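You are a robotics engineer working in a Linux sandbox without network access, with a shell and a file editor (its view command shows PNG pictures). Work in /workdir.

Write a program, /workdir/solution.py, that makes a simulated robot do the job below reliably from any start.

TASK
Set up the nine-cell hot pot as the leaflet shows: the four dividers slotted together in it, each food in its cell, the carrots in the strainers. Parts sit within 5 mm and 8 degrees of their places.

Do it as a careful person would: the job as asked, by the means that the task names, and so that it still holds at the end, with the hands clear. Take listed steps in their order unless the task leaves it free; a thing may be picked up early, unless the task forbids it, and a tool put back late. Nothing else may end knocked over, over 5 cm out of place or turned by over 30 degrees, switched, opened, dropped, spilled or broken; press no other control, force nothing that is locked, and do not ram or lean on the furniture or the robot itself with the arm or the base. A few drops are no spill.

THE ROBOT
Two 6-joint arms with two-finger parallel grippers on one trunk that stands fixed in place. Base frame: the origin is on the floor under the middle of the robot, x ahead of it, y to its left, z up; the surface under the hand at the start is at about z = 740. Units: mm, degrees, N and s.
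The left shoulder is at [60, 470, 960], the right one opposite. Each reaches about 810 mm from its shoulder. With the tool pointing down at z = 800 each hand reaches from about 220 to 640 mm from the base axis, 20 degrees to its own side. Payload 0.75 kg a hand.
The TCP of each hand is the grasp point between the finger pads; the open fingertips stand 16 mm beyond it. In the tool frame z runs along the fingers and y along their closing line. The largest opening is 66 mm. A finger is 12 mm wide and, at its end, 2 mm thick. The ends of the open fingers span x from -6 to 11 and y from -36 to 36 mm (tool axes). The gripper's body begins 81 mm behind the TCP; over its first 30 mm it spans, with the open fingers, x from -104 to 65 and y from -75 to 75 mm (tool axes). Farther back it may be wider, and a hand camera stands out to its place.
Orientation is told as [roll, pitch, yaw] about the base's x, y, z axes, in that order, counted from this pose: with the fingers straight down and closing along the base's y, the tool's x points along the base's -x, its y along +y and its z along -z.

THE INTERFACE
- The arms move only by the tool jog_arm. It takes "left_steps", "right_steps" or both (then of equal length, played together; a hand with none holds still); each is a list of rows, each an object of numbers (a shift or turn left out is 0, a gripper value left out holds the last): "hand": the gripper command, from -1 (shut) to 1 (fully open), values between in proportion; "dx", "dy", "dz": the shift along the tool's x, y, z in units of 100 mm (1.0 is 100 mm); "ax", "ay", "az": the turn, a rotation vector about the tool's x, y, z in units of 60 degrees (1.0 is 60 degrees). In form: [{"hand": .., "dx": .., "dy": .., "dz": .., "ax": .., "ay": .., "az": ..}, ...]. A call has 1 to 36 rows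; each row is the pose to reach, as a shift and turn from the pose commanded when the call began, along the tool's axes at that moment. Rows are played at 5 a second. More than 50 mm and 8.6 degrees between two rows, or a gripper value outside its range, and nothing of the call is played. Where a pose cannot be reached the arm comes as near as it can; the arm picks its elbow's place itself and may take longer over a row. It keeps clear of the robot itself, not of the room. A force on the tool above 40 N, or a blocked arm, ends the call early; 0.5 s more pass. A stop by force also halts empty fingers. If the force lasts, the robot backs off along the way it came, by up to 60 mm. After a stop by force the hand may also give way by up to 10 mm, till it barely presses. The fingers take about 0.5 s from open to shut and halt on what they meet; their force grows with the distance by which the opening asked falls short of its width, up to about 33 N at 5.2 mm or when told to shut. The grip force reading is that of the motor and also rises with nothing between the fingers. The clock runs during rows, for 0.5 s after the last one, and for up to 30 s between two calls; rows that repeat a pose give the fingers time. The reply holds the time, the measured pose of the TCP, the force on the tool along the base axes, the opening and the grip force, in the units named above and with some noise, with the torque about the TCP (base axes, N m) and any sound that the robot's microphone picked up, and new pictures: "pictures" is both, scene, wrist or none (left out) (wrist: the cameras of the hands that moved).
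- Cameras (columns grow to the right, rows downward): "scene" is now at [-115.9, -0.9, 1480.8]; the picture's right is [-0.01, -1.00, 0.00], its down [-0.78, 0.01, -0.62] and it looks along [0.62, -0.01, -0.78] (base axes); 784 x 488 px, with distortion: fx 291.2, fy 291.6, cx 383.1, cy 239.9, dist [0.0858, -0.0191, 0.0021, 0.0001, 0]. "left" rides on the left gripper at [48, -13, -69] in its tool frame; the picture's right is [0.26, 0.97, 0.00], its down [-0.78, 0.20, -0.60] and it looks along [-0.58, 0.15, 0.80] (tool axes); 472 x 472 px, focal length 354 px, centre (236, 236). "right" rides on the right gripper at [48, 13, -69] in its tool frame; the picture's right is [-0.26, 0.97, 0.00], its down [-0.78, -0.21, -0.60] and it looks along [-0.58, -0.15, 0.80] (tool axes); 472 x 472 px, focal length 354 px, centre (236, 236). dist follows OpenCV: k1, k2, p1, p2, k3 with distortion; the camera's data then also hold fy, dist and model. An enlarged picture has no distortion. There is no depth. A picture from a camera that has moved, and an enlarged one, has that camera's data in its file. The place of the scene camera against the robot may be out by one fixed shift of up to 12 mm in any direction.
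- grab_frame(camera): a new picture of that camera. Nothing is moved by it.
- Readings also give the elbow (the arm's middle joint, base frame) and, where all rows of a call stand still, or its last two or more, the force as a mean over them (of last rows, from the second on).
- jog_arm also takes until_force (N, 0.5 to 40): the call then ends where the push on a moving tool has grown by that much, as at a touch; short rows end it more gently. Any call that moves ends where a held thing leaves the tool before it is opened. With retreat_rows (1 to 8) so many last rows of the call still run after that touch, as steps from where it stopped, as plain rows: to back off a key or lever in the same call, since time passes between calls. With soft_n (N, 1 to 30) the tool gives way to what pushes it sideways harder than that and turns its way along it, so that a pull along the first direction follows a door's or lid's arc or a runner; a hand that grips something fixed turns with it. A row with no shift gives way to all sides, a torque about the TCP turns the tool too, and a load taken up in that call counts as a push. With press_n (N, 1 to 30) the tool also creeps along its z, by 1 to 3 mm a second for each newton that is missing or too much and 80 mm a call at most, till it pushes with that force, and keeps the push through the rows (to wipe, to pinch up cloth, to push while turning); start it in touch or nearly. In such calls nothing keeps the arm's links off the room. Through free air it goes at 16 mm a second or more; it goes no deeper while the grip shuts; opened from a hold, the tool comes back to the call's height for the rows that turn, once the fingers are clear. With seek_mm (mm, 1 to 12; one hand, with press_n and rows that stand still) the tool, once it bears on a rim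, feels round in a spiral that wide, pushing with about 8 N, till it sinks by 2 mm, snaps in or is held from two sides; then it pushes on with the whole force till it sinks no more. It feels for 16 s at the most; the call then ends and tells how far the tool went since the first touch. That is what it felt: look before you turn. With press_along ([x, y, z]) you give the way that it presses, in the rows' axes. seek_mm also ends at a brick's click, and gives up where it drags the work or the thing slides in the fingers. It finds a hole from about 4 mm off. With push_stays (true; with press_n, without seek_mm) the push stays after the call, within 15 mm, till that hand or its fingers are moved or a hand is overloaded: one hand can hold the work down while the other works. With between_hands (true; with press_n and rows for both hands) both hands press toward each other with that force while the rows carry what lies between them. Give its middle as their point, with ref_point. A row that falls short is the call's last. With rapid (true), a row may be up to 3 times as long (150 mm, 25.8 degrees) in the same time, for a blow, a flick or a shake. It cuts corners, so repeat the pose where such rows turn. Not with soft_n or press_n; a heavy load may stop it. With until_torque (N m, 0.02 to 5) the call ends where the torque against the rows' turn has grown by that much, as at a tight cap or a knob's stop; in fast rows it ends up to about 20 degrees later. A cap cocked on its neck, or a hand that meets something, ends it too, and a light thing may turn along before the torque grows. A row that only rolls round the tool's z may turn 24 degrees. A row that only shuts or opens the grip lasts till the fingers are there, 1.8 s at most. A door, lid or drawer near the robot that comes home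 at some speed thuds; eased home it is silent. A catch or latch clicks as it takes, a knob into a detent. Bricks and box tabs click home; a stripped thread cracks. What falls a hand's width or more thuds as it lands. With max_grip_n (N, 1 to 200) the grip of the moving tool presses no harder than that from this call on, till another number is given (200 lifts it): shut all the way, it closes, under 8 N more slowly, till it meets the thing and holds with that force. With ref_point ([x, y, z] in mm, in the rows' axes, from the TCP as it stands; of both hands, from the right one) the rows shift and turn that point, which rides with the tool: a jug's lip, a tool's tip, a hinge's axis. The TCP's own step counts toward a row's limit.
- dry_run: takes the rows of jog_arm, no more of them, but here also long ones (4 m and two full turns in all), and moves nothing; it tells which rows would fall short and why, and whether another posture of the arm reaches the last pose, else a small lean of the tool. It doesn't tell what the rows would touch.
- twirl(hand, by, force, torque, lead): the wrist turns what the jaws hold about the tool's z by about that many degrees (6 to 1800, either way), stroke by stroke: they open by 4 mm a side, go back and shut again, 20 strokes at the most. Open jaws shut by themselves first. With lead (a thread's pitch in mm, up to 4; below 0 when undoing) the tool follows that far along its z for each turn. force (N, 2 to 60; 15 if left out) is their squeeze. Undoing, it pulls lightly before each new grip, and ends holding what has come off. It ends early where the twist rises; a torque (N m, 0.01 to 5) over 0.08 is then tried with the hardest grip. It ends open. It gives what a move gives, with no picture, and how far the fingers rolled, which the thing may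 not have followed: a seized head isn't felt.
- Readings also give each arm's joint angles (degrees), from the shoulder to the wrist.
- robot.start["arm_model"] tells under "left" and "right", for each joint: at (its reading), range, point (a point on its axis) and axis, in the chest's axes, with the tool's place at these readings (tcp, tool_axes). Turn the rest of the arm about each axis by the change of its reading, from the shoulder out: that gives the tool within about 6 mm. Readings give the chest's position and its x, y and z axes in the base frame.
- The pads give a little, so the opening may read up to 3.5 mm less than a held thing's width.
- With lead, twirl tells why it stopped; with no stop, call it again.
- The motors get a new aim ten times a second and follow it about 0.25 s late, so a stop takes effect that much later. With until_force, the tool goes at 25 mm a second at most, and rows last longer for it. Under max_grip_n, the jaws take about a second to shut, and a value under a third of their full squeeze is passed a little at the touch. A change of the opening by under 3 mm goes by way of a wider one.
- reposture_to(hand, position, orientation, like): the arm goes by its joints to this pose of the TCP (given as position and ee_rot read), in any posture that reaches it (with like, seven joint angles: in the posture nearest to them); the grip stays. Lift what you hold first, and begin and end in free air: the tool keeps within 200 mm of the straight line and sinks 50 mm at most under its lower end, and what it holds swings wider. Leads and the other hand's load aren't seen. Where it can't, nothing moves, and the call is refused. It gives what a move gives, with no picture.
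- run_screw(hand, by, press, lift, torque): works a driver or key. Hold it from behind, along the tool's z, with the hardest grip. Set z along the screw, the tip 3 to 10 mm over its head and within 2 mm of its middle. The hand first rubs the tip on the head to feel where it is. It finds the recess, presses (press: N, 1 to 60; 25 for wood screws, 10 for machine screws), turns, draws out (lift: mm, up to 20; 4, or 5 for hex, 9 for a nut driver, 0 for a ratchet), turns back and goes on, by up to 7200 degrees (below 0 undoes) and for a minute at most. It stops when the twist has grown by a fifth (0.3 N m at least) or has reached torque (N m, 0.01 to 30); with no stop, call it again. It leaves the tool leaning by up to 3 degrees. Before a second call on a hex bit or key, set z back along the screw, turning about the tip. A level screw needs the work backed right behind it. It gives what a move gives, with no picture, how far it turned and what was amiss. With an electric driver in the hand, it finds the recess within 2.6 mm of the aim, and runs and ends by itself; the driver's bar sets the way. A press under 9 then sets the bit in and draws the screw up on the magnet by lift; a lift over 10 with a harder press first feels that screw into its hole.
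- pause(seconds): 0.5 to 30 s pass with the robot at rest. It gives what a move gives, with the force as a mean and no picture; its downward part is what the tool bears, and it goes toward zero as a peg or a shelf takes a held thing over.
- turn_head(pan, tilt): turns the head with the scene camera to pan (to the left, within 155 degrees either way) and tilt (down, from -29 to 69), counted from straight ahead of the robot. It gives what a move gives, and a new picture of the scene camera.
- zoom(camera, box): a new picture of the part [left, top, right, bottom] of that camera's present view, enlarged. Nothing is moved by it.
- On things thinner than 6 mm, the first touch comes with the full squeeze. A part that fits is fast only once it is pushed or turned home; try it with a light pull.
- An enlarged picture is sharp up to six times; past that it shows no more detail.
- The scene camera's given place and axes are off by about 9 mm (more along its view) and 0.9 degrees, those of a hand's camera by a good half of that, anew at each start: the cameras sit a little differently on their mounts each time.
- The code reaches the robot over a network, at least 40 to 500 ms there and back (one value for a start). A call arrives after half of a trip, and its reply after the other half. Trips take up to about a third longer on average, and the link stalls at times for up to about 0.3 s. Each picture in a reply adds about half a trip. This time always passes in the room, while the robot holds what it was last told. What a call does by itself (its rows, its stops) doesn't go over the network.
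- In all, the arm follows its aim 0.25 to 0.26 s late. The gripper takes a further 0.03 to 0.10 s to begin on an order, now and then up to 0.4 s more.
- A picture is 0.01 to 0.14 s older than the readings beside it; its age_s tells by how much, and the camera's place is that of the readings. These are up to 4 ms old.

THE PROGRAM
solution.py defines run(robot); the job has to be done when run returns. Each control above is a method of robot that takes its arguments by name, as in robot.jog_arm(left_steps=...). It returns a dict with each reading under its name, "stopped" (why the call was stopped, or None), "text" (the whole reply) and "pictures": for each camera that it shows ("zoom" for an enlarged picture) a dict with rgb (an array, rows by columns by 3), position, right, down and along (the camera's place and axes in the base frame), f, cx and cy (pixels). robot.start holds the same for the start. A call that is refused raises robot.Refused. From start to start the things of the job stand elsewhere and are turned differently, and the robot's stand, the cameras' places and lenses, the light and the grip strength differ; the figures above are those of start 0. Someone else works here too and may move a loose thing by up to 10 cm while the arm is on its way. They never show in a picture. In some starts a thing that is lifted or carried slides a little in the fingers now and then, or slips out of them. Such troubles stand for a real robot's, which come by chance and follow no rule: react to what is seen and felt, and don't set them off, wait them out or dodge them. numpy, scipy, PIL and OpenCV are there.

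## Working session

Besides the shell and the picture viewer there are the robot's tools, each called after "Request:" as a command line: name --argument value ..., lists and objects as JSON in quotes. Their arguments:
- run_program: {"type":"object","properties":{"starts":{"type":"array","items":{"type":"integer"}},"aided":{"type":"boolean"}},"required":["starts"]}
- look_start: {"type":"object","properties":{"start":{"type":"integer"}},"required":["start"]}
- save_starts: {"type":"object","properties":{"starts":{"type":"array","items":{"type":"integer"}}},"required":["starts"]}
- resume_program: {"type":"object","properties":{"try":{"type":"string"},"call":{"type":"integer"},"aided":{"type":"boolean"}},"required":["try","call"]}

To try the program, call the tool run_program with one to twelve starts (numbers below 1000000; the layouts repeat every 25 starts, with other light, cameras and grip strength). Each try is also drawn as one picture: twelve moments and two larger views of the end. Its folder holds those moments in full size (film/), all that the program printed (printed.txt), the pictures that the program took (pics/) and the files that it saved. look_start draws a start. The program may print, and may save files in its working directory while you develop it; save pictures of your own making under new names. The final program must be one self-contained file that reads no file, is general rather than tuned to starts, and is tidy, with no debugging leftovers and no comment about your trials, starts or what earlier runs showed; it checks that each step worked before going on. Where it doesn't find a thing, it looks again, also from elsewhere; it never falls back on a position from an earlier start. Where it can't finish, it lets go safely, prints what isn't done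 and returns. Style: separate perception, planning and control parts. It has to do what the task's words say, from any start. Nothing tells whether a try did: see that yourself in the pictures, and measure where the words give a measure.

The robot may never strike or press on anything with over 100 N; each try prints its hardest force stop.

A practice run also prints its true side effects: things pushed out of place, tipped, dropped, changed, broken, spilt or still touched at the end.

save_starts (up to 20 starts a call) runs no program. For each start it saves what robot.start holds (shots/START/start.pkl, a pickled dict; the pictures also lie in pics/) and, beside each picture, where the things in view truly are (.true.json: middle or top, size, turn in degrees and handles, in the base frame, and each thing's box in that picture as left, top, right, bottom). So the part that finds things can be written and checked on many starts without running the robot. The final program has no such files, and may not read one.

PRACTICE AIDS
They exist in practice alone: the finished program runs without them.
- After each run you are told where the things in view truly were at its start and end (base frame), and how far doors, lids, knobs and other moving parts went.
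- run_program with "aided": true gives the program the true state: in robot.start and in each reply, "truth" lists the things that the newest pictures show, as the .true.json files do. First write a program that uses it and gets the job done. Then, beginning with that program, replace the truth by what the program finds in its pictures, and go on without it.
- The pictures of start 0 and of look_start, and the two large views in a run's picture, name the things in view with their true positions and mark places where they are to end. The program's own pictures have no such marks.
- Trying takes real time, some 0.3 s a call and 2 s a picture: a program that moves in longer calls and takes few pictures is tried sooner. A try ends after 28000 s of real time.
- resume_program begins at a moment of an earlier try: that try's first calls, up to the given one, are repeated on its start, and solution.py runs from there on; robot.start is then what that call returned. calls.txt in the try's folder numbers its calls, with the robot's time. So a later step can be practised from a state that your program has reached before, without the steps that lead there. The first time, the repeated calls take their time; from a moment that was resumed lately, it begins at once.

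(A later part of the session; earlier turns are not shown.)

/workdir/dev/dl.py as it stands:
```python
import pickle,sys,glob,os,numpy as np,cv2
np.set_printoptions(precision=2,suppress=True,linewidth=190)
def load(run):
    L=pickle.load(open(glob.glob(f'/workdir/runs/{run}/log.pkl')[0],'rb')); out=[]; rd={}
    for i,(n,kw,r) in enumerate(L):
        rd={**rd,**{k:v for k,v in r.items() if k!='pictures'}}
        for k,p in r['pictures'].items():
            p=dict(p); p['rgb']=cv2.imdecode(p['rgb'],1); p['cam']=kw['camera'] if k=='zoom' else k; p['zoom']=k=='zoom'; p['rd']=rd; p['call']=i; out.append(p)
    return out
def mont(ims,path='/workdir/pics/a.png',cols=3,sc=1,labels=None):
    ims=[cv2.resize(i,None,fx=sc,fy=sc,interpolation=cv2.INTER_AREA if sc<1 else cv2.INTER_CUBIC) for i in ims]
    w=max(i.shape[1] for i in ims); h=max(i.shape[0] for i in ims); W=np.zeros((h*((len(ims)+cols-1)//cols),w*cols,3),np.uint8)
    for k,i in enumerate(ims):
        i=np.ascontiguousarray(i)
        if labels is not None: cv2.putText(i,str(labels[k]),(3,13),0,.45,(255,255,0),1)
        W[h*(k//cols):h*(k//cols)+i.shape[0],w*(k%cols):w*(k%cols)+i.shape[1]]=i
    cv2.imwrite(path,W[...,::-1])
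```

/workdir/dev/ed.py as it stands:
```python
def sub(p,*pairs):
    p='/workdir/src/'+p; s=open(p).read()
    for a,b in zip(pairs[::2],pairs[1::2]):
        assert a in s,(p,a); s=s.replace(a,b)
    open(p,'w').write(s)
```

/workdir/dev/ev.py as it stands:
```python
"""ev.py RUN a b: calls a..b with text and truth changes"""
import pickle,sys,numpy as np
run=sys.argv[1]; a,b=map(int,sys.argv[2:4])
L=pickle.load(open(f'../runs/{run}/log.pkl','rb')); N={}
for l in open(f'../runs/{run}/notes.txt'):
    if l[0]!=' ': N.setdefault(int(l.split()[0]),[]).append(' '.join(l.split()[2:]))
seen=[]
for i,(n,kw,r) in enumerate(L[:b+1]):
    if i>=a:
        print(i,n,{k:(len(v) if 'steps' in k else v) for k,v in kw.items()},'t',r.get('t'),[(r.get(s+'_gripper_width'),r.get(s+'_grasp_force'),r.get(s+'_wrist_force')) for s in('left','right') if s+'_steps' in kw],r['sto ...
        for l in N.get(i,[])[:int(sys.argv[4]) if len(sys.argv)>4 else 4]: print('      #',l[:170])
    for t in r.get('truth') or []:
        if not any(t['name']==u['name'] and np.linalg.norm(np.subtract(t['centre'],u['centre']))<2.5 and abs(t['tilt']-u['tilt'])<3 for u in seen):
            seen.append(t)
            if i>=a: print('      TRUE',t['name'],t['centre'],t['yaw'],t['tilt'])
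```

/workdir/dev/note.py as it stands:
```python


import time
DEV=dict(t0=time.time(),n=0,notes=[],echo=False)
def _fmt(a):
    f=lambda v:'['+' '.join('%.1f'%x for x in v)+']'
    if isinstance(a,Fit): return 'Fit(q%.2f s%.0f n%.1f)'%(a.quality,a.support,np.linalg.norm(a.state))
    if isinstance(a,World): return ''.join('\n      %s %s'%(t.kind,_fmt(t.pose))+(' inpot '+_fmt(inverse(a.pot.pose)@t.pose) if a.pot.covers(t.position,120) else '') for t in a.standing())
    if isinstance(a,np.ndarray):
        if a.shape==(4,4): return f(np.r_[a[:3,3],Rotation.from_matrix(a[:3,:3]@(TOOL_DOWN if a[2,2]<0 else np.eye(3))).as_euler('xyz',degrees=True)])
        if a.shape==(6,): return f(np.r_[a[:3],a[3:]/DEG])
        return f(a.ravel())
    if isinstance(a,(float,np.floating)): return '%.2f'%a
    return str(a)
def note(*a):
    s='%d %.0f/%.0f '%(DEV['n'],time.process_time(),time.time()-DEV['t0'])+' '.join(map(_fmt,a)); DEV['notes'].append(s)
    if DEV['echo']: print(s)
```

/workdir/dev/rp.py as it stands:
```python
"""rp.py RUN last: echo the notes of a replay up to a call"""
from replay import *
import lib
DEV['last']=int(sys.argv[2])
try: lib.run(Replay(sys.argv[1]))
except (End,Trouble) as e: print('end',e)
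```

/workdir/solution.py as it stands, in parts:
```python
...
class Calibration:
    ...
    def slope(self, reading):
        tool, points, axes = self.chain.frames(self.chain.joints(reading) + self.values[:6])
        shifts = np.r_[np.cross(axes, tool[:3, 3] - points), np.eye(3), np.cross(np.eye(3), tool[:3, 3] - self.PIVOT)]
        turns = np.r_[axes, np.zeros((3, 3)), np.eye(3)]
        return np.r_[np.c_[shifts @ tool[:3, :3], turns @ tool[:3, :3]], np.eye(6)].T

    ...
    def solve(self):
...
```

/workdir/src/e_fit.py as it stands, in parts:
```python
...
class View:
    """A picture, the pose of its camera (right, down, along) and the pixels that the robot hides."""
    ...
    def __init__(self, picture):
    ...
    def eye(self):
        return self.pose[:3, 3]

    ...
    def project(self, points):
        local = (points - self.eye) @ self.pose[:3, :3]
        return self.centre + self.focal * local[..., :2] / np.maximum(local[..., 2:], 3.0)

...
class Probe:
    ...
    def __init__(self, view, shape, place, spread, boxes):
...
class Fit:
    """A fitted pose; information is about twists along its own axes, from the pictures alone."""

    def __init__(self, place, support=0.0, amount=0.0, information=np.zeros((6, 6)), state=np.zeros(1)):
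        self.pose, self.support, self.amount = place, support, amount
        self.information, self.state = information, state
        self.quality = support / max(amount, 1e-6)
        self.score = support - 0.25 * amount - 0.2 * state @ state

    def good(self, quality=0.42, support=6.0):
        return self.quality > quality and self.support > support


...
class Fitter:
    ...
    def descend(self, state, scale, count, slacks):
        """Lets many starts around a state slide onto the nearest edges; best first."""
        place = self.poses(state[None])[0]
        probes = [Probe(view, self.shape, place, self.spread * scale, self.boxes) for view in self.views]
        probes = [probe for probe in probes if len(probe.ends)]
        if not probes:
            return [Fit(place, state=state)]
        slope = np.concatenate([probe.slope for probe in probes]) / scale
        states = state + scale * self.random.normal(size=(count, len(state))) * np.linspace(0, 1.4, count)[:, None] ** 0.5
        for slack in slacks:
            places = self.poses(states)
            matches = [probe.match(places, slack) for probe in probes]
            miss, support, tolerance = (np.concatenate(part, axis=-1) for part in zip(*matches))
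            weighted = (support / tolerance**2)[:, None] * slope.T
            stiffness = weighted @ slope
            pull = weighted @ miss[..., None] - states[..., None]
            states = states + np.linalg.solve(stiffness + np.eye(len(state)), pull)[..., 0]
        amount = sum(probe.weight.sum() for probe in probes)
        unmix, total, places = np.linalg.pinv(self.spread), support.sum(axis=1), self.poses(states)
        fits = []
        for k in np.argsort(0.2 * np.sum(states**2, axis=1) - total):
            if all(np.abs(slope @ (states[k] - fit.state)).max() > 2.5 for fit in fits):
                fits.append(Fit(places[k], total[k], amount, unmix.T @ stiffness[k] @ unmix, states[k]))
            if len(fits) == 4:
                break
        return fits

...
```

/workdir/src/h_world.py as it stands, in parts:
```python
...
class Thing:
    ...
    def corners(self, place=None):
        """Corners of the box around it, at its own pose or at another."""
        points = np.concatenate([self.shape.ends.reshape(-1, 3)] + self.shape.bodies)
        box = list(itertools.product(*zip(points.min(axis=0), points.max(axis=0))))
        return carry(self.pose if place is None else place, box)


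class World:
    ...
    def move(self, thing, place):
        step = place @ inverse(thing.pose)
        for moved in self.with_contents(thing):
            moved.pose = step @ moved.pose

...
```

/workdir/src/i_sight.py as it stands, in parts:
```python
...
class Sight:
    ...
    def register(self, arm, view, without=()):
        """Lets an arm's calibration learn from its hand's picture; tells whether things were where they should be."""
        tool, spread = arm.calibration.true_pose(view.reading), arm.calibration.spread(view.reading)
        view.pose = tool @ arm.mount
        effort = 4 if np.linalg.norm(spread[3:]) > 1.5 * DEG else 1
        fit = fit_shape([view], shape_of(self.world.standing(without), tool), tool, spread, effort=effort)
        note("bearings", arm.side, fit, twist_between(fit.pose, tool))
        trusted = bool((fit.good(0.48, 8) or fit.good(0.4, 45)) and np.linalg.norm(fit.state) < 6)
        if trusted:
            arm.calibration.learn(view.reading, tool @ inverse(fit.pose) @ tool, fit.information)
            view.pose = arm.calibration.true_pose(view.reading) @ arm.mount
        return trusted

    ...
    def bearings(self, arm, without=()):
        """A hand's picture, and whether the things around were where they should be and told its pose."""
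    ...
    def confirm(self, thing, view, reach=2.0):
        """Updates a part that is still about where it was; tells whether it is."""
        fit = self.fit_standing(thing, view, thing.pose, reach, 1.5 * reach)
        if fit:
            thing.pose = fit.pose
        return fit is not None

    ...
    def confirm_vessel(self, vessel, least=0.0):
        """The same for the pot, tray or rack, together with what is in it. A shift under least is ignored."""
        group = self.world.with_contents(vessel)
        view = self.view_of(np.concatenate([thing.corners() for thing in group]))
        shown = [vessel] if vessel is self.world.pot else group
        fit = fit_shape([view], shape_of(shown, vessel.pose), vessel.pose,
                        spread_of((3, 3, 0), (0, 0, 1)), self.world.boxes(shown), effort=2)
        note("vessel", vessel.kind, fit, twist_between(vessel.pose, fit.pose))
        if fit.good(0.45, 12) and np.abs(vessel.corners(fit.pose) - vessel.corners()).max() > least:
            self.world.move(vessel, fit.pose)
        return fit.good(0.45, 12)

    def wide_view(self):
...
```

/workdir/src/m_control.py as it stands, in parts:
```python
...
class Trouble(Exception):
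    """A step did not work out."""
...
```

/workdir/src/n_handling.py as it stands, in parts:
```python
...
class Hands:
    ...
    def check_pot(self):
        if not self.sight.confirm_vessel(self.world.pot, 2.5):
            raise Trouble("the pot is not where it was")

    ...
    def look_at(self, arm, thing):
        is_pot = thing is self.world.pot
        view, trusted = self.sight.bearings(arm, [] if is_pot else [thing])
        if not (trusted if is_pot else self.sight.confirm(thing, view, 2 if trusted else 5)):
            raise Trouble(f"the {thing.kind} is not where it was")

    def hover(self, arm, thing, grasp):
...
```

```bash
cd /workdir/dev && cat > judge.py <<'EOF'
"""judge.py 'GLOB': worst offsets in the pot's frame, from the truth in an aided run's last pictures"""
import pickle,sys,glob,numpy as np
SE={'slotted divider':[(38,0,771,90),(-38,0,771,90),(0,38,771,0),(0,-38,771,0)],'strainer':[(0,78.5,794,90),(0,-78.5,794,-90)],'tofu cube':[(76,0,761,0),(-76,0,761,0)],
'corn round':[(76,76,756.4,None),(-76,-76,756.4,None)],'soup base block':[(0,0,757,0)],'carrot round':[(0,76,760,None),(0,-76,760,None)],'shiitake mushroom':[(76,-76,756,None),(-76,76,756,None)]}
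PER={'slotted divider':180,'strainer':360}
for d in sorted(glob.glob('../runs/'+sys.argv[1])):
    try: L=pickle.load(open(d+'/log.pkl','rb'))
    except Exception as e: print(d,e); continue
    T=None
    for n,kw,r in L[::-1]:
        t=r.get('truth') or []
        if any(x['name']=='square pot' for x in t) and (T is None or len(t)>len(T)): T=t
        if n=='jog_arm' and T: break
    pot=next(x for x in T if x['name']=='square pot'); a=np.radians(pot['yaw']+90); R=np.array([[np.cos(a),np.sin(a)],[-np.sin(a),np.cos(a)]])
    out=[]
    for name,seats in SE.items():
        for x,y,z,yaw in seats:
            c=[(np.linalg.norm(np.r_[R@(np.array(t['centre'][:2])-pot['centre'][:2])-(x,y),t['centre'][2]-z]),t) for t in T if t['name']==name]
            if not c: out.append((999,0,name)); continue
            e,t=min(c,key=lambda q:q[0]); p=PER.get(name,90)
            ang=0 if yaw is None else abs((t['yaw']-np.degrees(a)-yaw+p/2)%p-p/2)
            tilt=t['tilt'] if name in('strainer','shiitake mushroom') else min(t['tilt'],180-t['tilt']) if name!='tofu cube' else abs((t['tilt']+45)%90-45)
            out.append((e,max(ang,tilt),name))
    w=max(out); v=max(out,key=lambda o:o[1])
    print(d[8:],'OK  ' if w[0]<=5 and v[1]<=8 else 'FAIL','%.1f %s; %.1f deg %s'%(w[0],w[2],v[1],v[2]),len(L),'calls',[ (t['name'],t['tilt']) for t in T if t['tilt']>8 and t['name']!='slotted divider'])
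EOF
python judge.py '029*'; cat hv.py lib.py
```

```text
029_start47 OK   3.2 carrot round; 6.0 deg slotted divider 349 calls []
029_start48 OK   3.4 shiitake mushroom; 6.0 deg slotted divider 335 calls []
029_start49 OK   2.2 strainer; 1.0 deg slotted divider 343 calls []
029_start50 OK   3.3 carrot round; 1.0 deg slotted divider 331 calls []
029_start51 OK   2.1 corn round; 5.0 deg slotted divider 342 calls []
029_start52 OK   3.6 carrot round; 6.0 deg slotted divider 374 calls []
029_start53 OK   2.8 corn round; 3.0 deg slotted divider 364 calls []
029_start54 OK   3.2 soup base block; 3.0 deg slotted divider 345 calls []
029_start55 OK   1.8 strainer; 3.0 deg slotted divider 334 calls []
029_start56 OK   3.7 strainer; 6.0 deg slotted divider 347 calls []
029_start57 OK   2.1 strainer; 1.0 deg slotted divider 330 calls []
029_start58 OK   3.5 tofu cube; 6.0 deg slotted divider 389 calls []
from gen import *
FG,MOUNTS=pickle.load(open('/workdir/dev/mounts.pkl','rb'))
def fingers(o):
    return [np.array([(x,sy*(o/2+y),16-h) for h in(0,20,40,55) for x in(-1.7-.35*h,8.1+.21*h) for y in(.1*h,2+.44*h)]) for sy in(-1,1)]
def hview(p,run):
    v=View(p)
    if p['cam']!='scene':
        M,Mt=MOUNTS[run,p['cam']]; v.tool=v.told@inverse(M); v.pose=v.tool@Mt
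        for f in fingers(p['rd'][p['cam']+'_gripper_width']): v.block(carry(v.tool,f),4)
    return v
def hspread(v,g,a,b):
    # spread of twist in object frame g caused by tool error
    T=inverse(g)@(v.tool if hasattr(v,'tool') else v.pose); R=T[:3,:3]; p=T[:3,3]; K=np.cross(np.eye(3),p)
    return np.block([[R,K@R],[np.zeros((3,3)),R]])@spread_of(a,b)
KIND={'square pot':'pot','strainer':'strainer','tofu cube':'tofu','soup base block':'soup','corn round':'corn','carrot round':'carrot','shiitake mushroom':'mushroom'}
def tscene(truth,kinds=None):
    L=[]
    for t in truth:
        if t['name']=='slotted divider': k='lower divider' if t['tilt']<90 else 'upper divider'; p=flat_pose(*t['centre'],t['yaw']*DEG)
        elif t['name'] in KIND:
            k=KIND[t['name']]; p=flat_pose(*t['centre'][:2],min(t['foot_top_z'][0],743.5),(t['yaw']+90*(k=='pot'))*DEG)
            if k=='strainer': p=p@pose((-2.5,0,0))
        else: continue
        if kinds is None or k in kinds: L.append((k,p))
    return L
import glob,sys,time
sys.path.insert(0,'/workdir/dev')
for _f in sorted(glob.glob('/workdir/src/*.py')): exec(compile(open(_f).read(),_f,'exec'))
exec(open('/workdir/dev/note.py').read()); DEV['echo']=True
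from dl import *
def rd(p,s): r=p['rd']; return pose(r[s+'_position'],Rotation.from_euler('xyz',r[s+'_ee_rot'],degrees=True).as_matrix()@TOOL_DOWN)
def draw(view,shape,place,im=None,S=1,boxes=(),gamma=.8):
    if im is None:
        im=(255*(view.rgb/255)**gamma).astype('u1'); im[(view.blocked>0)]//=2
        im=cv2.resize(im,None,fx=S,fy=S,interpolation=cv2.INTER_CUBIC)
    pr=Probe(view,shape,place,spread_of(.01,.01),boxes)
    if len(pr.ends)==0: return im
    m,s,t=pr.match(place[None],0)
    for e,k in zip(view.project(carry(place,pr.ends)),s[0]/pr.weight):
        a=((e[0]*.8+e[1]*.2+.5)*S-.5)*16; b=((e[0]*.2+e[1]*.8+.5)*S-.5)*16
        cv2.line(im,tuple(a.astype(int)),tuple(b.astype(int)),(255,255,0) if k>.3 else (255,0,0),1,cv2.LINE_AA,4)
    return im
def tw(t): return np.r_[t[:3],t[3:]/DEG]
def P6(p): return np.r_[p[:3,3],Rotation.from_matrix(p[:3,:3]).as_euler('xyz',degrees=True)]
```

```bash
cd /workdir/runs && for d in 028_start*; do echo $d; grep -hE " (DROP|AFTER|TROUBLE)" $d/notes.txt | cut -c1-110; done
```

```text
028_start0
98 33/344 DROP divider 8 the move was stopped: dev slip 8
107 35/369 AFTER []
113 38/390 DROP strainer 23 the move was stopped: dev slip 13
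122 45/423 AFTER ['strainer']
132 47/450 DROP carrot 14 the move was stopped: dev slip 4
140 49/472 AFTER []
146 50/495 DROP soup 22 the move was stopped: dev slip 12
154 52/509 AFTER ['soup']
164 53/532 DROP mushroom 19 the move was stopped: dev slip 9
174 55/548 AFTER ['mushroom']
185 56/574 DROP divider 22 the move was stopped: dev slip 12
194 58/592 AFTER ['upper divider']
028_start1
89 30/288 DROP divider 26 the move was stopped: dev slip 16
98 33/310 AFTER []
104 34/330 DROP strainer 17 the move was stopped: dev slip 7
113 40/358 AFTER []
119 42/382 DROP tofu 17 the move was stopped: dev slip 8
129 47/412 AFTER ['tofu']
139 49/443 DROP corn 14 the move was stopped: dev slip 5
147 51/462 AFTER []
153 53/485 DROP soup 26 the move was stopped: dev slip 17
161 55/505 AFTER []
167 56/529 DROP divider 8 the move was stopped: dev slip 8
176 59/555 AFTER []
028_start10
102 33/393 DROP divider 12 the move was stopped: dev slip 2
111 36/421 AFTER []
119 39/451 DROP strainer 25 the move was stopped: dev slip 2
128 45/488 AFTER []
134 47/508 DROP mushroom 16 the move was stopped: dev slip 6
143 49/533 AFTER []
149 51/554 DROP carrot 18 the move was stopped: dev slip 8
157 53/570 AFTER ['carrot']
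167 54/597 DROP tofu 17 the move was stopped: dev slip 7
175 56/612 AFTER []
182 57/635 DROP divider 10 the move was stopped: dev slip 0
191 59/654 AFTER []
028_start11
104 33/359 DROP divider 9 the move was stopped: dev slip 0
113 35/383 AFTER []
119 38/413 DROP strainer 22 the move was stopped: dev slip 13
129 46/446 AFTER ['strainer']
140 48/481 DROP mushroom 20 the move was stopped: dev slip 11
150 51/504 AFTER ['mushroom']
160 53/537 DROP carrot 25 the move was stopped: dev slip 16
168 55/551 AFTER ['carrot']
177 56/573 DROP soup 18 the fingers do not get around the soup
183 57/587 AFTER []
190 58/608 DROP divider 20 the move was stopped: dev slip 11
199 60/626 AFTER ['upper divider']
028_start2
99 33/340 DROP divider 10 the move was stopped: dev slip 1
108 35/365 AFTER []
114 36/384 DROP strainer 13 the move was stopped: dev slip 4
122 43/413 AFTER ['strainer']
132 45/441 DROP soup 16 the move was stopped: dev slip 7
140 47/457 AFTER ['soup']
150 49/485 DROP carrot 20 the move was stopped: dev slip 11
158 50/497 AFTER ['carrot']
168 52/519 DROP tofu 23 the move was stopped: dev slip 14
176 53/535 AFTER []
183 54/560 DROP divider 24 the move was stopped: dev slip 15
192 57/578 AFTER ['lower divider', 'upper divider']
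028_start3
85 31/299 DROP divider 22 the move was stopped: dev slip 12
95 33/325 AFTER ['lower divider']
106 36/363 DROP strainer 26 the move was stopped: dev slip 17
115 44/395 AFTER ['strainer']
125 45/430 DROP mushroom 14 the move was stopped: dev slip 5
134 47/453 AFTER []
140 49/476 DROP carrot 21 the move was stopped: dev slip 12
148 51/501 AFTER ['carrot']
159 53/535 DROP soup 16 the move was stopped: dev slip 7
168 56/563 AFTER ['soup']
179 57/591 DROP divider 18 the move was stopped: dev slip 9
188 59/610 AFTER ['upper divider']
028_start4
83 30/296 DROP divider 21 the move was stopped: dev slip 12
92 33/320 AFTER ['lower divider']
103 34/353 DROP strainer 22 the move was stopped: dev slip 12
112 41/386 AFTER ['strainer']
122 43/416 DROP mushroom 19 the move was stopped: dev slip 9
130 45/436 AFTER ['mushroom']
142 47/478 DROP tofu 23 the move was stopped: dev slip 13
150 49/501 AFTER []
156 50/528 DROP corn 25 the corn is not in the fingers
164 56/556 AFTER []
171 57/581 DROP divider 17 the move was stopped: dev slip 8
181 59/600 AFTER ['upper divider']
028_start5
68 28/232 DROP divider 23 the move was stopped: dev slip 14
77 31/252 AFTER ['lower divider']
88 32/278 DROP strainer 16 the move was stopped: dev slip 7
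97 38/304 AFTER []
103 41/330 DROP mushroom 22 the move was stopped: dev slip 13
112 44/354 AFTER ['mushroom']
122 46/386 DROP carrot 19 the move was stopped: dev slip 10
130 48/408 AFTER []
132 50/419 DROP mushroom 15 the mushroom is not where it was
140 53/440 AFTER []
147 54/463 DROP divider 24 the move was stopped: dev slip 14
157 56/484 AFTER []
028_start6
67 29/246 DROP divider 8 the move was stopped: dev slip 8
76 31/270 AFTER []
82 34/303 DROP strainer 24 the move was stopped: dev slip 14
91 41/344 AFTER ['strainer']
101 43/377 DROP corn 25 the move was stopped: dev slip 16
109 45/397 AFTER []
111 47/410 DROP mushroom 17 the mushroom is not where it was
119 50/436 AFTER []
125 52/456 DROP mushroom 21 the move was stopped: dev slip 12
134 55/480 AFTER ['mushroom']
145 56/505 DROP divider 17 the move was stopped: dev slip 7
154 62/530 AFTER ['lower divider', 'upper divider', 'upper divider']
028_start7
38 23/166 TROUBLE the move was stopped: stopped in row 32 (right hand): the force on the tool passed its limit
66 32/249 DROP divider 27 the move was stopped: dev slip 18
75 35/272 AFTER ['lower divider']
86 36/296 DROP strainer 15 the move was stopped: dev slip 6
95 42/328 AFTER []
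101 45/353 DROP carrot 21 the move was stopped: dev slip 12
109 47/376 AFTER ['carrot']
119 48/404 DROP mushroom 23 the move was stopped: dev slip 14
128 51/426 AFTER []
134 52/441 DROP corn 17 the move was stopped: dev slip 8
142 54/460 AFTER []
149 55/481 DROP divider 12 the move was stopped: dev slip 3
158 57/499 AFTER []
028_start8
83 31/311 DROP divider 17 the move was stopped: dev slip 8
92 34/337 AFTER ['lower divider']
103 37/369 DROP strainer 17 the move was stopped: dev slip 8
112 43/400 AFTER []
118 45/424 DROP tofu 27 the move was stopped: dev slip 18
127 47/447 AFTER []
135 49/477 DROP carrot 23 the move was stopped: dev slip 14
144 51/497 AFTER []
151 53/520 DROP corn 25 the move was stopped: dev slip 16
160 55/536 AFTER ['corn']
171 56/561 DROP divider 9 the move was stopped: dev slip 0
181 57/580 AFTER []
028_start9
82 30/304 DROP divider 8 the move was stopped: dev slip 8
91 32/332 AFTER []
97 35/356 DROP strainer 12 the move was stopped: dev slip 3
106 42/393 AFTER []
112 44/415 DROP carrot 22 the move was stopped: dev slip 13
120 46/435 AFTER ['carrot']
130 48/465 DROP tofu 22 the move was stopped: dev slip 13
138 51/486 AFTER []
144 53/510 DROP soup 25 the move was stopped: dev slip 16
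153 55/534 AFTER []
160 56/556 DROP divider 25 the move was stopped: dev slip 15
170 59/577 AFTER ['upper divider', 'soup']
```

```bash
cd /workdir/dev && python - <<'EOF'
import pickle,glob
for d in sorted(glob.glob('../runs/02[69]*')):
    L=pickle.load(open(d+'/log.pkl','rb'))
    T=None
    for n,kw,r in L[::-1]:
        t=r.get('truth') or []
        if any(x['name']=='square pot' for x in t) and (T is None or len(t)>len(T)): T=t
        if n=='jog_arm' and T: break
    print(d[8:],[(t['tilt'],t['foot_top_z']) for t in T if 'divider' in t['name']])
print(T[1])
EOF
python ev.py 028_start7 34 40
```

```text
026_start24 [(0, [744.0, 798.0]), (0, [744.0, 798.0]), (174, [744.0, 798.0]), (180, [744.0, 798.0])]
026_start25 [(0, [744.0, 798.0]), (0, [744.0, 798.0]), (180, [744.0, 798.0]), (180, [744.0, 798.0])]
026_start26 [(0, [744.0, 798.0]), (1, [744.0, 798.0]), (179, [744.0, 798.0]), (180, [744.0, 798.0])]
026_start27 [(0, [744.0, 798.0]), (0, [744.0, 798.0]), (180, [744.0, 798.0]), (180, [744.0, 798.0])]
026_start28 [(0, [744.0, 798.0]), (1, [744.0, 798.0]), (179, [744.0, 798.0]), (178, [744.0, 798.0])]
026_start29 [(0, [744.0, 798.0]), (0, [744.0, 798.0]), (180, [744.0, 798.0]), (180, [744.0, 798.0])]
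026_start30 [(0, [744.0, 798.0]), (0, [744.0, 798.0]), (179, [744.0, 798.0]), (180, [744.0, 798.0])]
026_start31 [(0, [744.0, 798.0]), (0, [744.0, 798.0]), (101, [740.0, 752.0]), (180, [744.0, 798.0])]
026_start32 [(0, [744.0, 798.0]), (0, [744.0, 798.0]), (180, [744.0, 798.0]), (180, [744.0, 798.0])]
026_start41 [(0, [744.0, 798.0]), (0, [744.0, 798.0]), (176, [744.0, 798.0]), (180, [744.0, 798.0])]
026_start45 [(2, [744.0, 798.0]), (2, [744.0, 798.0]), (180, [744.0, 798.0]), (179, [744.0, 798.0])]
026_start46 [(0, [744.0, 798.0]), (0, [744.0, 798.0]), (176, [744.0, 798.0]), (180, [744.0, 798.0])]
029_start47 [(0, [744.0, 798.0]), (0, [744.0, 798.0]), (180, [744.0, 798.0]), (174, [744.0, 798.0])]
029_start48 [(0, [744.0, 798.0]), (0, [744.0, 798.0]), (174, [744.0, 798.0]), (174, [744.0, 798.0])]
029_start49 [(0, [744.0, 798.0]), (0, [744.0, 798.0]), (180, [744.0, 798.0]), (180, [744.0, 798.0])]
029_start50 [(0, [744.0, 798.0]), (0, [744.0, 798.0]), (180, [744.0, 798.0]), (180, [744.0, 798.0])]
029_start51 [(0, [744.0, 798.0]), (0, [744.0, 798.0]), (180, [744.0, 798.0]), (175, [744.0, 798.0])]
029_start52 [(0, [744.0, 798.0]), (0, [744.0, 798.0]), (174, [744.0, 798.0]), (174, [744.0, 798.0])]
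029_start53 [(0, [744.0, 798.0]), (0, [744.0, 798.0]), (180, [744.0, 798.0]), (177, [744.0, 798.0])]
029_start54 [(0, [744.0, 798.0]), (0, [744.0, 798.0]), (177, [744.0, 798.0]), (180, [744.0, 798.0])]
029_start55 [(1, [744.0, 798.0]), (0, [744.0, 798.0]), (177, [744.0, 798.0]), (180, [744.0, 798.0])]
029_start56 [(0, [744.0, 798.0]), (0, [744.0, 798.0]), (174, [744.0, 798.0]), (174, [744.0, 798.0])]
029_start57 [(0, [744.0, 798.0]), (0, [744.0, 798.0]), (180, [744.0, 798.0]), (180, [744.0, 798.0])]
029_start58 [(0, [744.0, 798.0]), (0, [744.0, 798.0]), (174, [744.0, 798.0]), (174, [744.0, 798.0])]
{'name': 'slotted divider', 'centre': [569.0, 35.0, 771.0], 'size': [225.0, 2.0, 54.0], 'yaw': -88.0, 'tilt': 0, 'foot_top_z': [744.0, 798.0]}
34 jog_arm {'right_steps': 21} t 83.4 [(24.2, 0.1, [-6.4, -5.2, -0.2])]  
      # go right [471.0 -93.8 845.0 0.0 0.0 0.1] off [-3.2 0.5 1.6] 0.24
35 grab_frame {'camera': 'right'} t None []  
      # bearings right Fit(q0.49 s56 n1.0) [-1.1 -0.4 0.3 0.1 0.0 -0.0]
36 jog_arm {'right_steps': 12} t 86.8 [(24.2, 0.1, [0.2, 2.0, 2.4])]  
      # go right [471.0 -93.8 800.0 0.0 0.0 0.1] off [0.1 -0.0 -0.3] 0.13
37 jog_arm {'left_steps': 4, 'right_steps': 4, 'max_grip_n': 200} t 88.2 [(2.9, 32.6, [0.0, -0.7, 0.7]), (2.6, 32.9, [2.1, 1.7, 0.4])]  
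      # grip pot 2.90 32.60
      # grip pot 2.60 32.90
38 jog_arm {'left_steps': 32, 'right_steps': 32} t 95.2 [(3.2, 32.6, [2.4, -3.5, -6.4]), (3.1, 33.1, [0.4, 0.8, -2.2])] stopped in row 32 (right hand): the force on the tool passed its limit at 40 N (the readings are from after the stop); the commanded pose is now the measured one 
      # TROUBLE the move was stopped: stopped in row 32 (right hand): the force on the tool passed its limit at 40 N (the readings are from after the stop); the commanded pose is
      TRUE square pot [292.0, 3.0, 776.0] -90.0 2
39 jog_arm {'left_steps': 3} t 96.8 [(10.0, 0.0, [-0.5, -0.3, -1.1])]  
      TRUE square pot [292.0, 2.0, 773.0] -91.0 0
40 jog_arm {'right_steps': 3} t 98.0 [(10.2, 0.0, [-1.1, -0.1, -0.2])]  
```

```bash
cd /workdir/dev && python ev.py 028_start7 26 36 && python replay.py 028_start7 35
```

```text
26 jog_arm {'right_steps': 16} t 60.6 [(65.9, 0.2, [4.6, 1.8, -0.3])]  
      # go right [420.9 -346.8 910.0 0.0 0.0 65.3] off [-0.1 -1.5 0.4] 0.10
27 grab_frame {'camera': 'right'} t None []  
28 jog_arm {'right_steps': 16} t 64.6 [(65.9, 0.0, [-6.1, -5.9, -0.8])]  
      # go right [441.2 -38.5 900.0 0.0 -5.0 45.6] off [-1.0 0.2 -1.1] 0.36
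29 grab_frame {'camera': 'right'} t None []  
      # bearings right Fit(q0.72 s111 n2.2) [3.6 -7.0 0.9 -1.0 0.5 5.2]
      # bearings right Fit(q0.76 s230 n0.5) [-0.5 0.2 0.2 0.2 0.0 0.1]
      # bearings right Fit(q0.72 s220 n1.7) [0.8 -0.5 0.6 -0.6 -0.4 0.0]
30 jog_arm {'right_steps': 21} t 70.7 [(65.9, 0.1, [2.2, 0.1, -0.7])]  
      # go right [300.0 -480.0 1000.0 0.0 0.0 30.0] off [-0.6 -0.8 -1.4] 0.33
31 jog_arm {'left_steps': 19} t 75.2 [(23.6, 0.0, [-5.9, 4.5, 0.0])]  
      # go left [470.4 137.2 845.0 0.0 0.0 0.1] off [-1.0 0.9 0.7] 0.31
      TRUE square pot [458.0, 27.0, 772.0] -89.0 0
32 grab_frame {'camera': 'left'} t None []  
      # bearings left Fit(q0.49 s43 n2.1) [-0.3 -1.7 -0.9 0.0 0.4 -0.3]
33 jog_arm {'left_steps': 12} t 78.5 [(23.5, 0.0, [-0.4, -0.6, 5.4])]  
      # go left [470.4 137.2 800.0 0.0 0.0 0.1] off [0.5 -0.7 0.9] 0.31
34 jog_arm {'right_steps': 21} t 83.4 [(24.2, 0.1, [-6.4, -5.2, -0.2])]  
      # go right [471.0 -93.8 845.0 0.0 0.0 0.1] off [-3.2 0.5 1.6] 0.24
35 grab_frame {'camera': 'right'} t None []  
      # bearings right Fit(q0.49 s56 n1.0) [-1.1 -0.4 0.3 0.1 0.0 -0.0]
36 jog_arm {'right_steps': 12} t 86.8 [(24.2, 0.1, [0.2, 2.0, 2.4])]  
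      # go right [471.0 -93.8 800.0 0.0 0.0 0.1] off [0.1 -0.0 -0.3] 0.13
end 
```

```bash
cd /workdir; cat dev/mover.py; cat dev/ed.py
```

```text
import pickle,sys,glob,numpy as np
for d in sorted(glob.glob('../runs/'+sys.argv[1])):
    try: L=pickle.load(open(d+'/log.pkl','rb'))
    except Exception: continue
    known=[dict(t) for t in L[0][2].get('truth') or []]; rd={}; prev=None
    for i,(n,kw,r) in enumerate(L):
        before=dict(rd); rd.update(r)
        for t in r.get('truth') or []:
            same=[u for u in known if u['name']==t['name']]
            if not same: known.append(dict(t)); continue
            if min(np.linalg.norm(np.subtract(t['centre'],u['centre'])) for u in same)>12:
                dist=[np.linalg.norm(np.subtract(t['centre'],rd[s+'_position'])) for s in('left','right')]
                hold=[rd[s+'_grasp_force']>3 for s in('left','right')]
                if not all(hold) and min(dist)>62 and not any(h and x<90 for h,x in zip(hold,dist)): print(d[8:],i,n,rd['t'],t['name'],t['centre'],t['yaw'],t['tilt'],'hands',[(np.round(before[s+'_position']).tolist(),np.round(rd[s+'_position']).tolist()) for s in('left','right') if s+'_steps' in kw],r['stopped'] or '')
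                known.append(dict(t))
def sub(p,*pairs):
    p='/workdir/src/'+p; s=open(p).read()
    for a,b in zip(pairs[::2],pairs[1::2]):
        assert a in s,(p,a); s=s.replace(a,b)
    open(p,'w').write(s)
```

```bash
cd /workdir/runs && for d in 0[12]*_start*; do if [ -f $d/printed.txt ] && grep -qE "left the tool|not in the fingers" $d/printed.txt; then echo "$d: $(grep -E 'left the tool|not in the fingers' $d/printed.txt | sed 's/Looking again, as the move was stopped: stopped in//; s/: the held.*//' | tr '\n' ';') $(tail -1 $d/printed.txt | cut -c1-80)"; [ -f $d/notes.txt ] && grep -E " move |left the tool|not in the fingers" $d/notes.txt | grep -B1 -E "left the tool|not in the fingers" | grep " move the" | cut -c1-70; fi; done; ls -d 0[12]*_start* | cut -c1-3 | uniq -c | tr '\n' ' '
```

```text
014_start1: the move was stopped: stopped in row 9 (right hand);the move was stopped: stopped in row 14 (right hand); the move was stopped: stopped in row 14 (right hand): the held thing left the to
276 54/643 move the carrot at cell (+0, +1) right 19.59 [576.4 -185.2 
338 64/776 move the mushroom at cell (+1, -1) right 22.21 [571.3 -327.
014_start2: the move was stopped: stopped in row 10 (right hand); the mushroom does not stand where it was set down
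231 50/551 move the corn at cell (-1, -1) right 13.02 [525.7 -332.7 74
015_start13: the move was stopped: stopped in row 10 (right hand); there is no way to bring the carrot at cell (+0, -1)
247 48/451 move the soup at cell (+0, +0) right 21.89 [496.3 -244.9 74
023_start13: Looking again, as the upper divider is not in the fingers.; Not done: the carrot at cell (+0, +1); the carrot at cell (+0, -1).
98 30/228 move the upper divider at cell (+0, -0.5) left 0.94 [500.6 3
026_start25: Looking again, as the mushroom is not in the fingers.; The hot pot is set up.
294 71/707 move the mushroom at cell (+1, -1) right 25.92 [561.5 -310.
026_start28: Looking again, as the mushroom is not in the fingers.; The hot pot is set up.
303 71/644 move the mushroom at cell (-1, +1) right 26.86 [424.7 -265.
026_start29:  row 10 (right hand); The hot pot is set up.
289 73/614 move the mushroom at cell (-1, +1) right 26.51 [421.2 -253.
026_start31:  row 15 (left hand); Not done: the upper divider at cell (+0, +0.5); the strainer at cell (+0, +1); t
94 39/293 move the upper divider at cell (+0, -0.5) left 1.29 [427.8 3
027_start40:  row 9 (right hand); Not done: the mushroom at cell (+1, -1).
027_start43:  row 10 (left hand); Not done: the lower divider at cell (-0.5, +0); the upper divider at cell (+0, -
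029_start52:  row 9 (left hand); The hot pot is set up.
61 33/259 move the lower divider at cell (+0.5, +0) left 0.26 [471.0 2
029_start53:  row 12 (right hand); The hot pot is set up.
299 68/980 move the mushroom at cell (-1, +1) right 29.14 [470.7 -346.
029_start58:  row 9 (right hand); row 16 (right hand); The hot pot is set up.
222 61/775 move the tofu at cell (-1, +0) right 7.49 [528.1 -208.1 743
233 64/801 move the tofu at cell (-1, +0) right 6.56 [526.6 -207.8 743
      1 010       3 011       2 012       3 013       6 014      12 015       1 016       1 017       1 018       1 019       1 020       1 021       1 022       4 023       6 024       4 025      12 026      10 027      12 028      12 029 
```

```bash
cd /workdir/dev && cp -r ../src /tmp/src_029 && cp ../solution.py ../dev_029.py && cat > /tmp/e.py <<'EOF'
from ed import sub
sub('e_fit.py','''    def __init__(self, place, support=0.0, amount=0.0, information=np.zeros((6, 6)), state=np.zeros(1)):
        self.pose, self.support, self.amount = place, support, amount
        self.information, self.state = information, state
''','''    def __init__(self, place, state, support=0.0, amount=0.0, information=np.zeros((6, 6)), weakest=0.0):
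        self.pose, self.support, self.amount = place, support, amount
        self.information, self.state, self.weakest = information, state, weakest
''','return [Fit(place, state=state)]','return [Fit(place, state)]',
'''        amount = sum(probe.weight.sum() for probe in probes)
''','''        weight = np.concatenate([probe.weight for probe in probes])
        ideal = slope.T * weight / tolerance**2 @ slope + prior
''','''                fits.append(Fit(places[k], total[k], amount, unmix.T @ stiffness[k] @ unmix, states[k]))
''','''                weakest = np.linalg.eigvals(np.linalg.solve(ideal, stiffness[k] + prior)).real.min()
                fits.append(Fit(places[k], states[k], total[k], weight.sum(), unmix.T @ stiffness[k] @ unmix, weakest))
''','stiffness + np.eye(len(state)), pull','stiffness + prior, pull','''        for slack in slacks:
''','''        prior = np.eye(len(state))
        for slack in slacks:
''','''    """A fitted pose; information is about twists along its own axes, from the pictures alone."""
''','''    """A fitted pose; information is about twists along its own axes, from the pictures alone.

    Quality is the share of the edges that were found, weakest that share for the motion they tell least about.
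    """
''')
EOF
PYTHONPATH=. python /tmp/e.py && sed -i "s/return 'Fit(q%.2f s%.0f n%.1f)'%(a.quality,a.support,np.linalg.norm(a.state))/return 'Fit(q%.2f s%.0f n%.1f w%.2f)'%(a.quality,a.support,np.linalg.norm(a.state),a.weakest)/" note.py && (python rp.py 028_start7 60 | grep -E "bearings|vessel" | cut -c1-90 > /tmp/a.txt & python rp.py 029_start58 400 > /tmp/b.txt; wait); cat /tmp/a.txt; grep -E "bearings|vessel pot" /tmp/b.txt | awk '{print $3,$4,$5,$6,$8,$1}' | sort -k5 | head -24
```

```text
10 4/4 vessel pot Fit(q0.76 s146 n0.0 w0.71) [-0.1 -0.0 0.0 0.0 -0.0 0.0]
11 6/5 vessel tray Fit(q0.79 s47 n0.2 w0.76) [0.3 0.0 0.0 0.0 0.0 0.1]
22 20/20 bearings left Fit(q0.75 s138 n2.0 w0.67) [-8.2 -7.9 -0.2 -1.9 -1.9 -0.8]
22 20/20 bearings left Fit(q0.68 s176 n2.0 w0.66) [-3.7 -1.3 -1.2 0.4 0.3 0.0]
22 20/20 bearings left Fit(q0.69 s236 n1.8 w0.63) [0.5 0.7 -0.2 -0.7 0.3 0.2]
22 20/20 bearings left Fit(q0.71 s207 n1.6 w0.52) [1.9 0.3 0.6 -0.2 0.0 0.0]
29 22/22 bearings right Fit(q0.72 s111 n2.2 w0.57) [3.6 -7.0 0.9 -1.0 0.5 5.2]
29 23/23 bearings right Fit(q0.76 s230 n0.5 w0.72) [-0.5 0.2 0.2 0.2 0.0 0.1]
29 23/23 bearings right Fit(q0.72 s220 n1.7 w0.59) [0.8 -0.5 0.6 -0.6 -0.4 0.0]
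32 23/23 bearings left Fit(q0.49 s43 n2.1 w0.24) [-0.3 -1.7 -0.9 0.0 0.4 -0.3]
35 24/23 bearings right Fit(q0.49 s56 n1.0 w0.23) [-1.1 -0.4 0.3 0.1 0.0 -0.0]
45 24/24 vessel pot Fit(q0.16 s32 n4.5 w0.01) [-13.1 0.8 0.0 -0.0 0.0 -1.0]
47 27/26 vessel pot Fit(q0.61 s118 n0.4 w0.38) [-1.2 0.1 0.0 0.0 -0.0 0.0]
48 27/27 vessel tray Fit(q0.78 s251 n0.0 w0.75) [0.0 -0.0 0.0 0.0 0.0 0.0]
49 27/27 vessel rack Fit(q0.73 s211 n0.0 w0.71) [-0.0 -0.0 0.0 0.0 0.0 -0.0]
54 30/30 bearings right Fit(q0.73 s120 n1.0 w0.52) [0.7 -0.1 0.9 0.3 0.2 0.0]
54 30/30 bearings right Fit(q0.72 s90 n0.9 w0.53) [-0.1 0.0 -0.9 -0.1 -0.1 0.0]
59 31/31 bearings left Fit(q0.70 s90 n0.5 w0.54) [-0.5 0.3 0.5 0.0 0.0 -0.0]
59 32/31 bearings left Fit(q0.71 s165 n0.3 w0.50) [0.1 -0.2 0.1 -0.0 0.1 -0.0]
bearings left Fit(q0.26 s18 w0.06) 31
vessel pot Fit(q0.30 s57 w0.16) 33
bearings right Fit(q0.64 s49 w0.17) 278
bearings right Fit(q0.49 s93 w0.33) 307
bearings right Fit(q0.59 s34 w0.36) 360
bearings right Fit(q0.57 s72 w0.37) 315
bearings right Fit(q0.62 s89 w0.38) 345
bearings right Fit(q0.56 s62 w0.39) 367
bearings right Fit(q0.60 s34 w0.40) 254
bearings right Fit(q0.55 s33 w0.42) 196
bearings right Fit(q0.60 s128 w0.42) 352
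bearings right Fit(q0.60 s24 w0.43) 188
bearings right Fit(q0.61 s121 w0.43) 321
bearings right Fit(q0.58 s45 w0.44) 198
bearings right Fit(q0.60 s116 w0.44) 284
bearings right Fit(q0.61 s100 w0.45) 261
bearings left Fit(q0.65 s40 w0.46) 88
bearings right Fit(q0.66 s127 w0.47) 180
bearings right Fit(q0.60 s58 w0.47) 216
bearings right Fit(q0.63 s80 w0.47) 376
bearings right Fit(q0.62 s74 w0.48) 205
bearings right Fit(q0.60 s56 w0.48) 207
bearings left Fit(q0.72 s198 w0.48) 21
bearings left Fit(q0.66 s27 w0.48) 72
```

```bash
cd /workdir/dev && cat > /tmp/e.py <<'EOF'
from ed import sub
sub('e_fit.py','''        return self.quality > quality and self.support > support
''','''        return self.quality > quality and self.support > support and self.weakest > weakest
''','def good(self, quality=0.42, support=6.0):','def good(self, quality=0.42, support=6.0, weakest=0.0):')
sub('i_sight.py','(fit.good(0.48, 8) or fit.good(0.4, 45))','(fit.good(0.48, 8, 0.28) or fit.good(0.4, 45, 0.28))',
'''        if fit.good(0.45, 12) and np.abs(vessel.corners(fit.pose) - vessel.corners()).max() > least:
            self.world.move(vessel, fit.pose)
        return fit.good(0.45, 12)
''','''        there = fit.good(0.45, 12, 0.28)
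        if there and np.abs(vessel.corners(fit.pose) - vessel.corners()).max() > least:
            self.world.move(vessel, fit.pose)
        return there
''')
sub('n_handling.py','''        is_pot = thing is self.world.pot
        view, trusted = self.sight.bearings(arm, [] if is_pot else [thing])
        if not (trusted if is_pot else self.sight.confirm(thing, view, 2 if trusted else 5)):
            raise Trouble(f"the {thing.kind} is not where it was")
''','''        if thing is self.world.pot:
            self.check_pot()
            self.sight.bearings(arm)
            return
        view, trusted = self.sight.bearings(arm, [thing])
        if not self.sight.confirm(thing, view, 2 if trusted else 5):
            raise Trouble(f"the {thing.kind} is not where it was")
''')
EOF
PYTHONPATH=. python /tmp/e.py
cat > fallen.py <<'EOF'
"""cases of fallen parts from run 028: wide picture + tiles + truth"""
from replay import *
def cases():
    out=[]
    for s in range(12):
        run='028_start%d'%s; P=load(run)
        N=[l.split() for l in open(f'../runs/{run}/notes.txt') if ' AFTER ' in l or 'ENDDROP' in l]
        for a,b in zip(N[::2],N[1::2]):
            lost=eval(' '.join(a[3:]))
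            if lost: out.append(dict(run=run,call=int(a[0]),lost=lost,pics=[p for p in P if int(a[0])<=p['call']<=int(b[0])][:6]))
    return out
if __name__=='__main__':
    C=[c for c in cases() if any(sys.argv[1] in k for k in c['lost'])]
    ims=[];lab=[]
    for c in C:
        p=c['pics'][0]; T=p['rd']['truth']; v=View(p)
        print(c['run'],c['call'],c['lost'],[(t['centre'],t['yaw'],t['tilt'],t['foot_top_z']) for t in T if sys.argv[1] in t['name'] and 3<t['tilt']<177])
        x,y=v.project(np.array([450,170,760.])).astype(int); ims.append(v.rgb[max(0,y-130):y+150,max(0,x-150):x+170]); lab.append(c['run'][4:]+' %d'%c['call'])
    mont(ims,cols=4,sc=1.3,labels=lab)
EOF
python fallen.py divider
```

```text
028_start0 194 ['upper divider'] [([456.0, 152.0, 741.0], -6.0, 90, [740.0, 742.0])]
028_start2 192 ['lower divider', 'upper divider'] [([351.0, 48.0, 801.0], -4.0, 90, [796.0, 807.0])]
028_start3 95 ['lower divider'] [([449.0, 150.0, 741.0], -25.0, 90, [740.0, 742.0])]
028_start3 188 ['upper divider'] [([449.0, 150.0, 741.0], -25.0, 90, [740.0, 742.0]), ([488.0, 184.0, 743.0], -1.0, 91, [740.0, 745.0])]
028_start4 92 ['lower divider'] [([442.0, 139.0, 741.0], -34.0, 90, [740.0, 742.0])]
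028_start4 181 ['upper divider'] [([443.0, 141.0, 741.0], -34.0, 90, [740.0, 742.0]), ([545.0, 245.0, 791.0], -3.0, 165, [749.0, 832.0]), ([581.0, 238.0, 777.0], -6.0, 176, [750.0, 804.0])]
028_start5 77 ['lower divider'] [([432.0, 153.0, 741.0], -49.0, 90, [740.0, 742.0])]
028_start6 154 ['lower divider', 'upper divider', 'upper divider'] [([391.0, 260.0, 805.0], 7.0, 90, [804.0, 806.0])]
028_start7 75 ['lower divider'] [([379.0, 86.0, 805.0], -64.0, 90, [804.0, 806.0])]
028_start8 92 ['lower divider'] [([487.0, 225.0, 767.0], -6.0, 12, [740.0, 793.0]), ([546.0, 247.0, 777.0], 5.0, 174, [750.0, 804.0])]
028_start9 170 ['upper divider', 'soup'] [([438.0, 134.0, 767.0], -10.0, 174, [740.0, 794.0])]
028_start11 199 ['upper divider'] [([462.0, 174.0, 741.0], 8.0, 90, [740.0, 742.0])]
```

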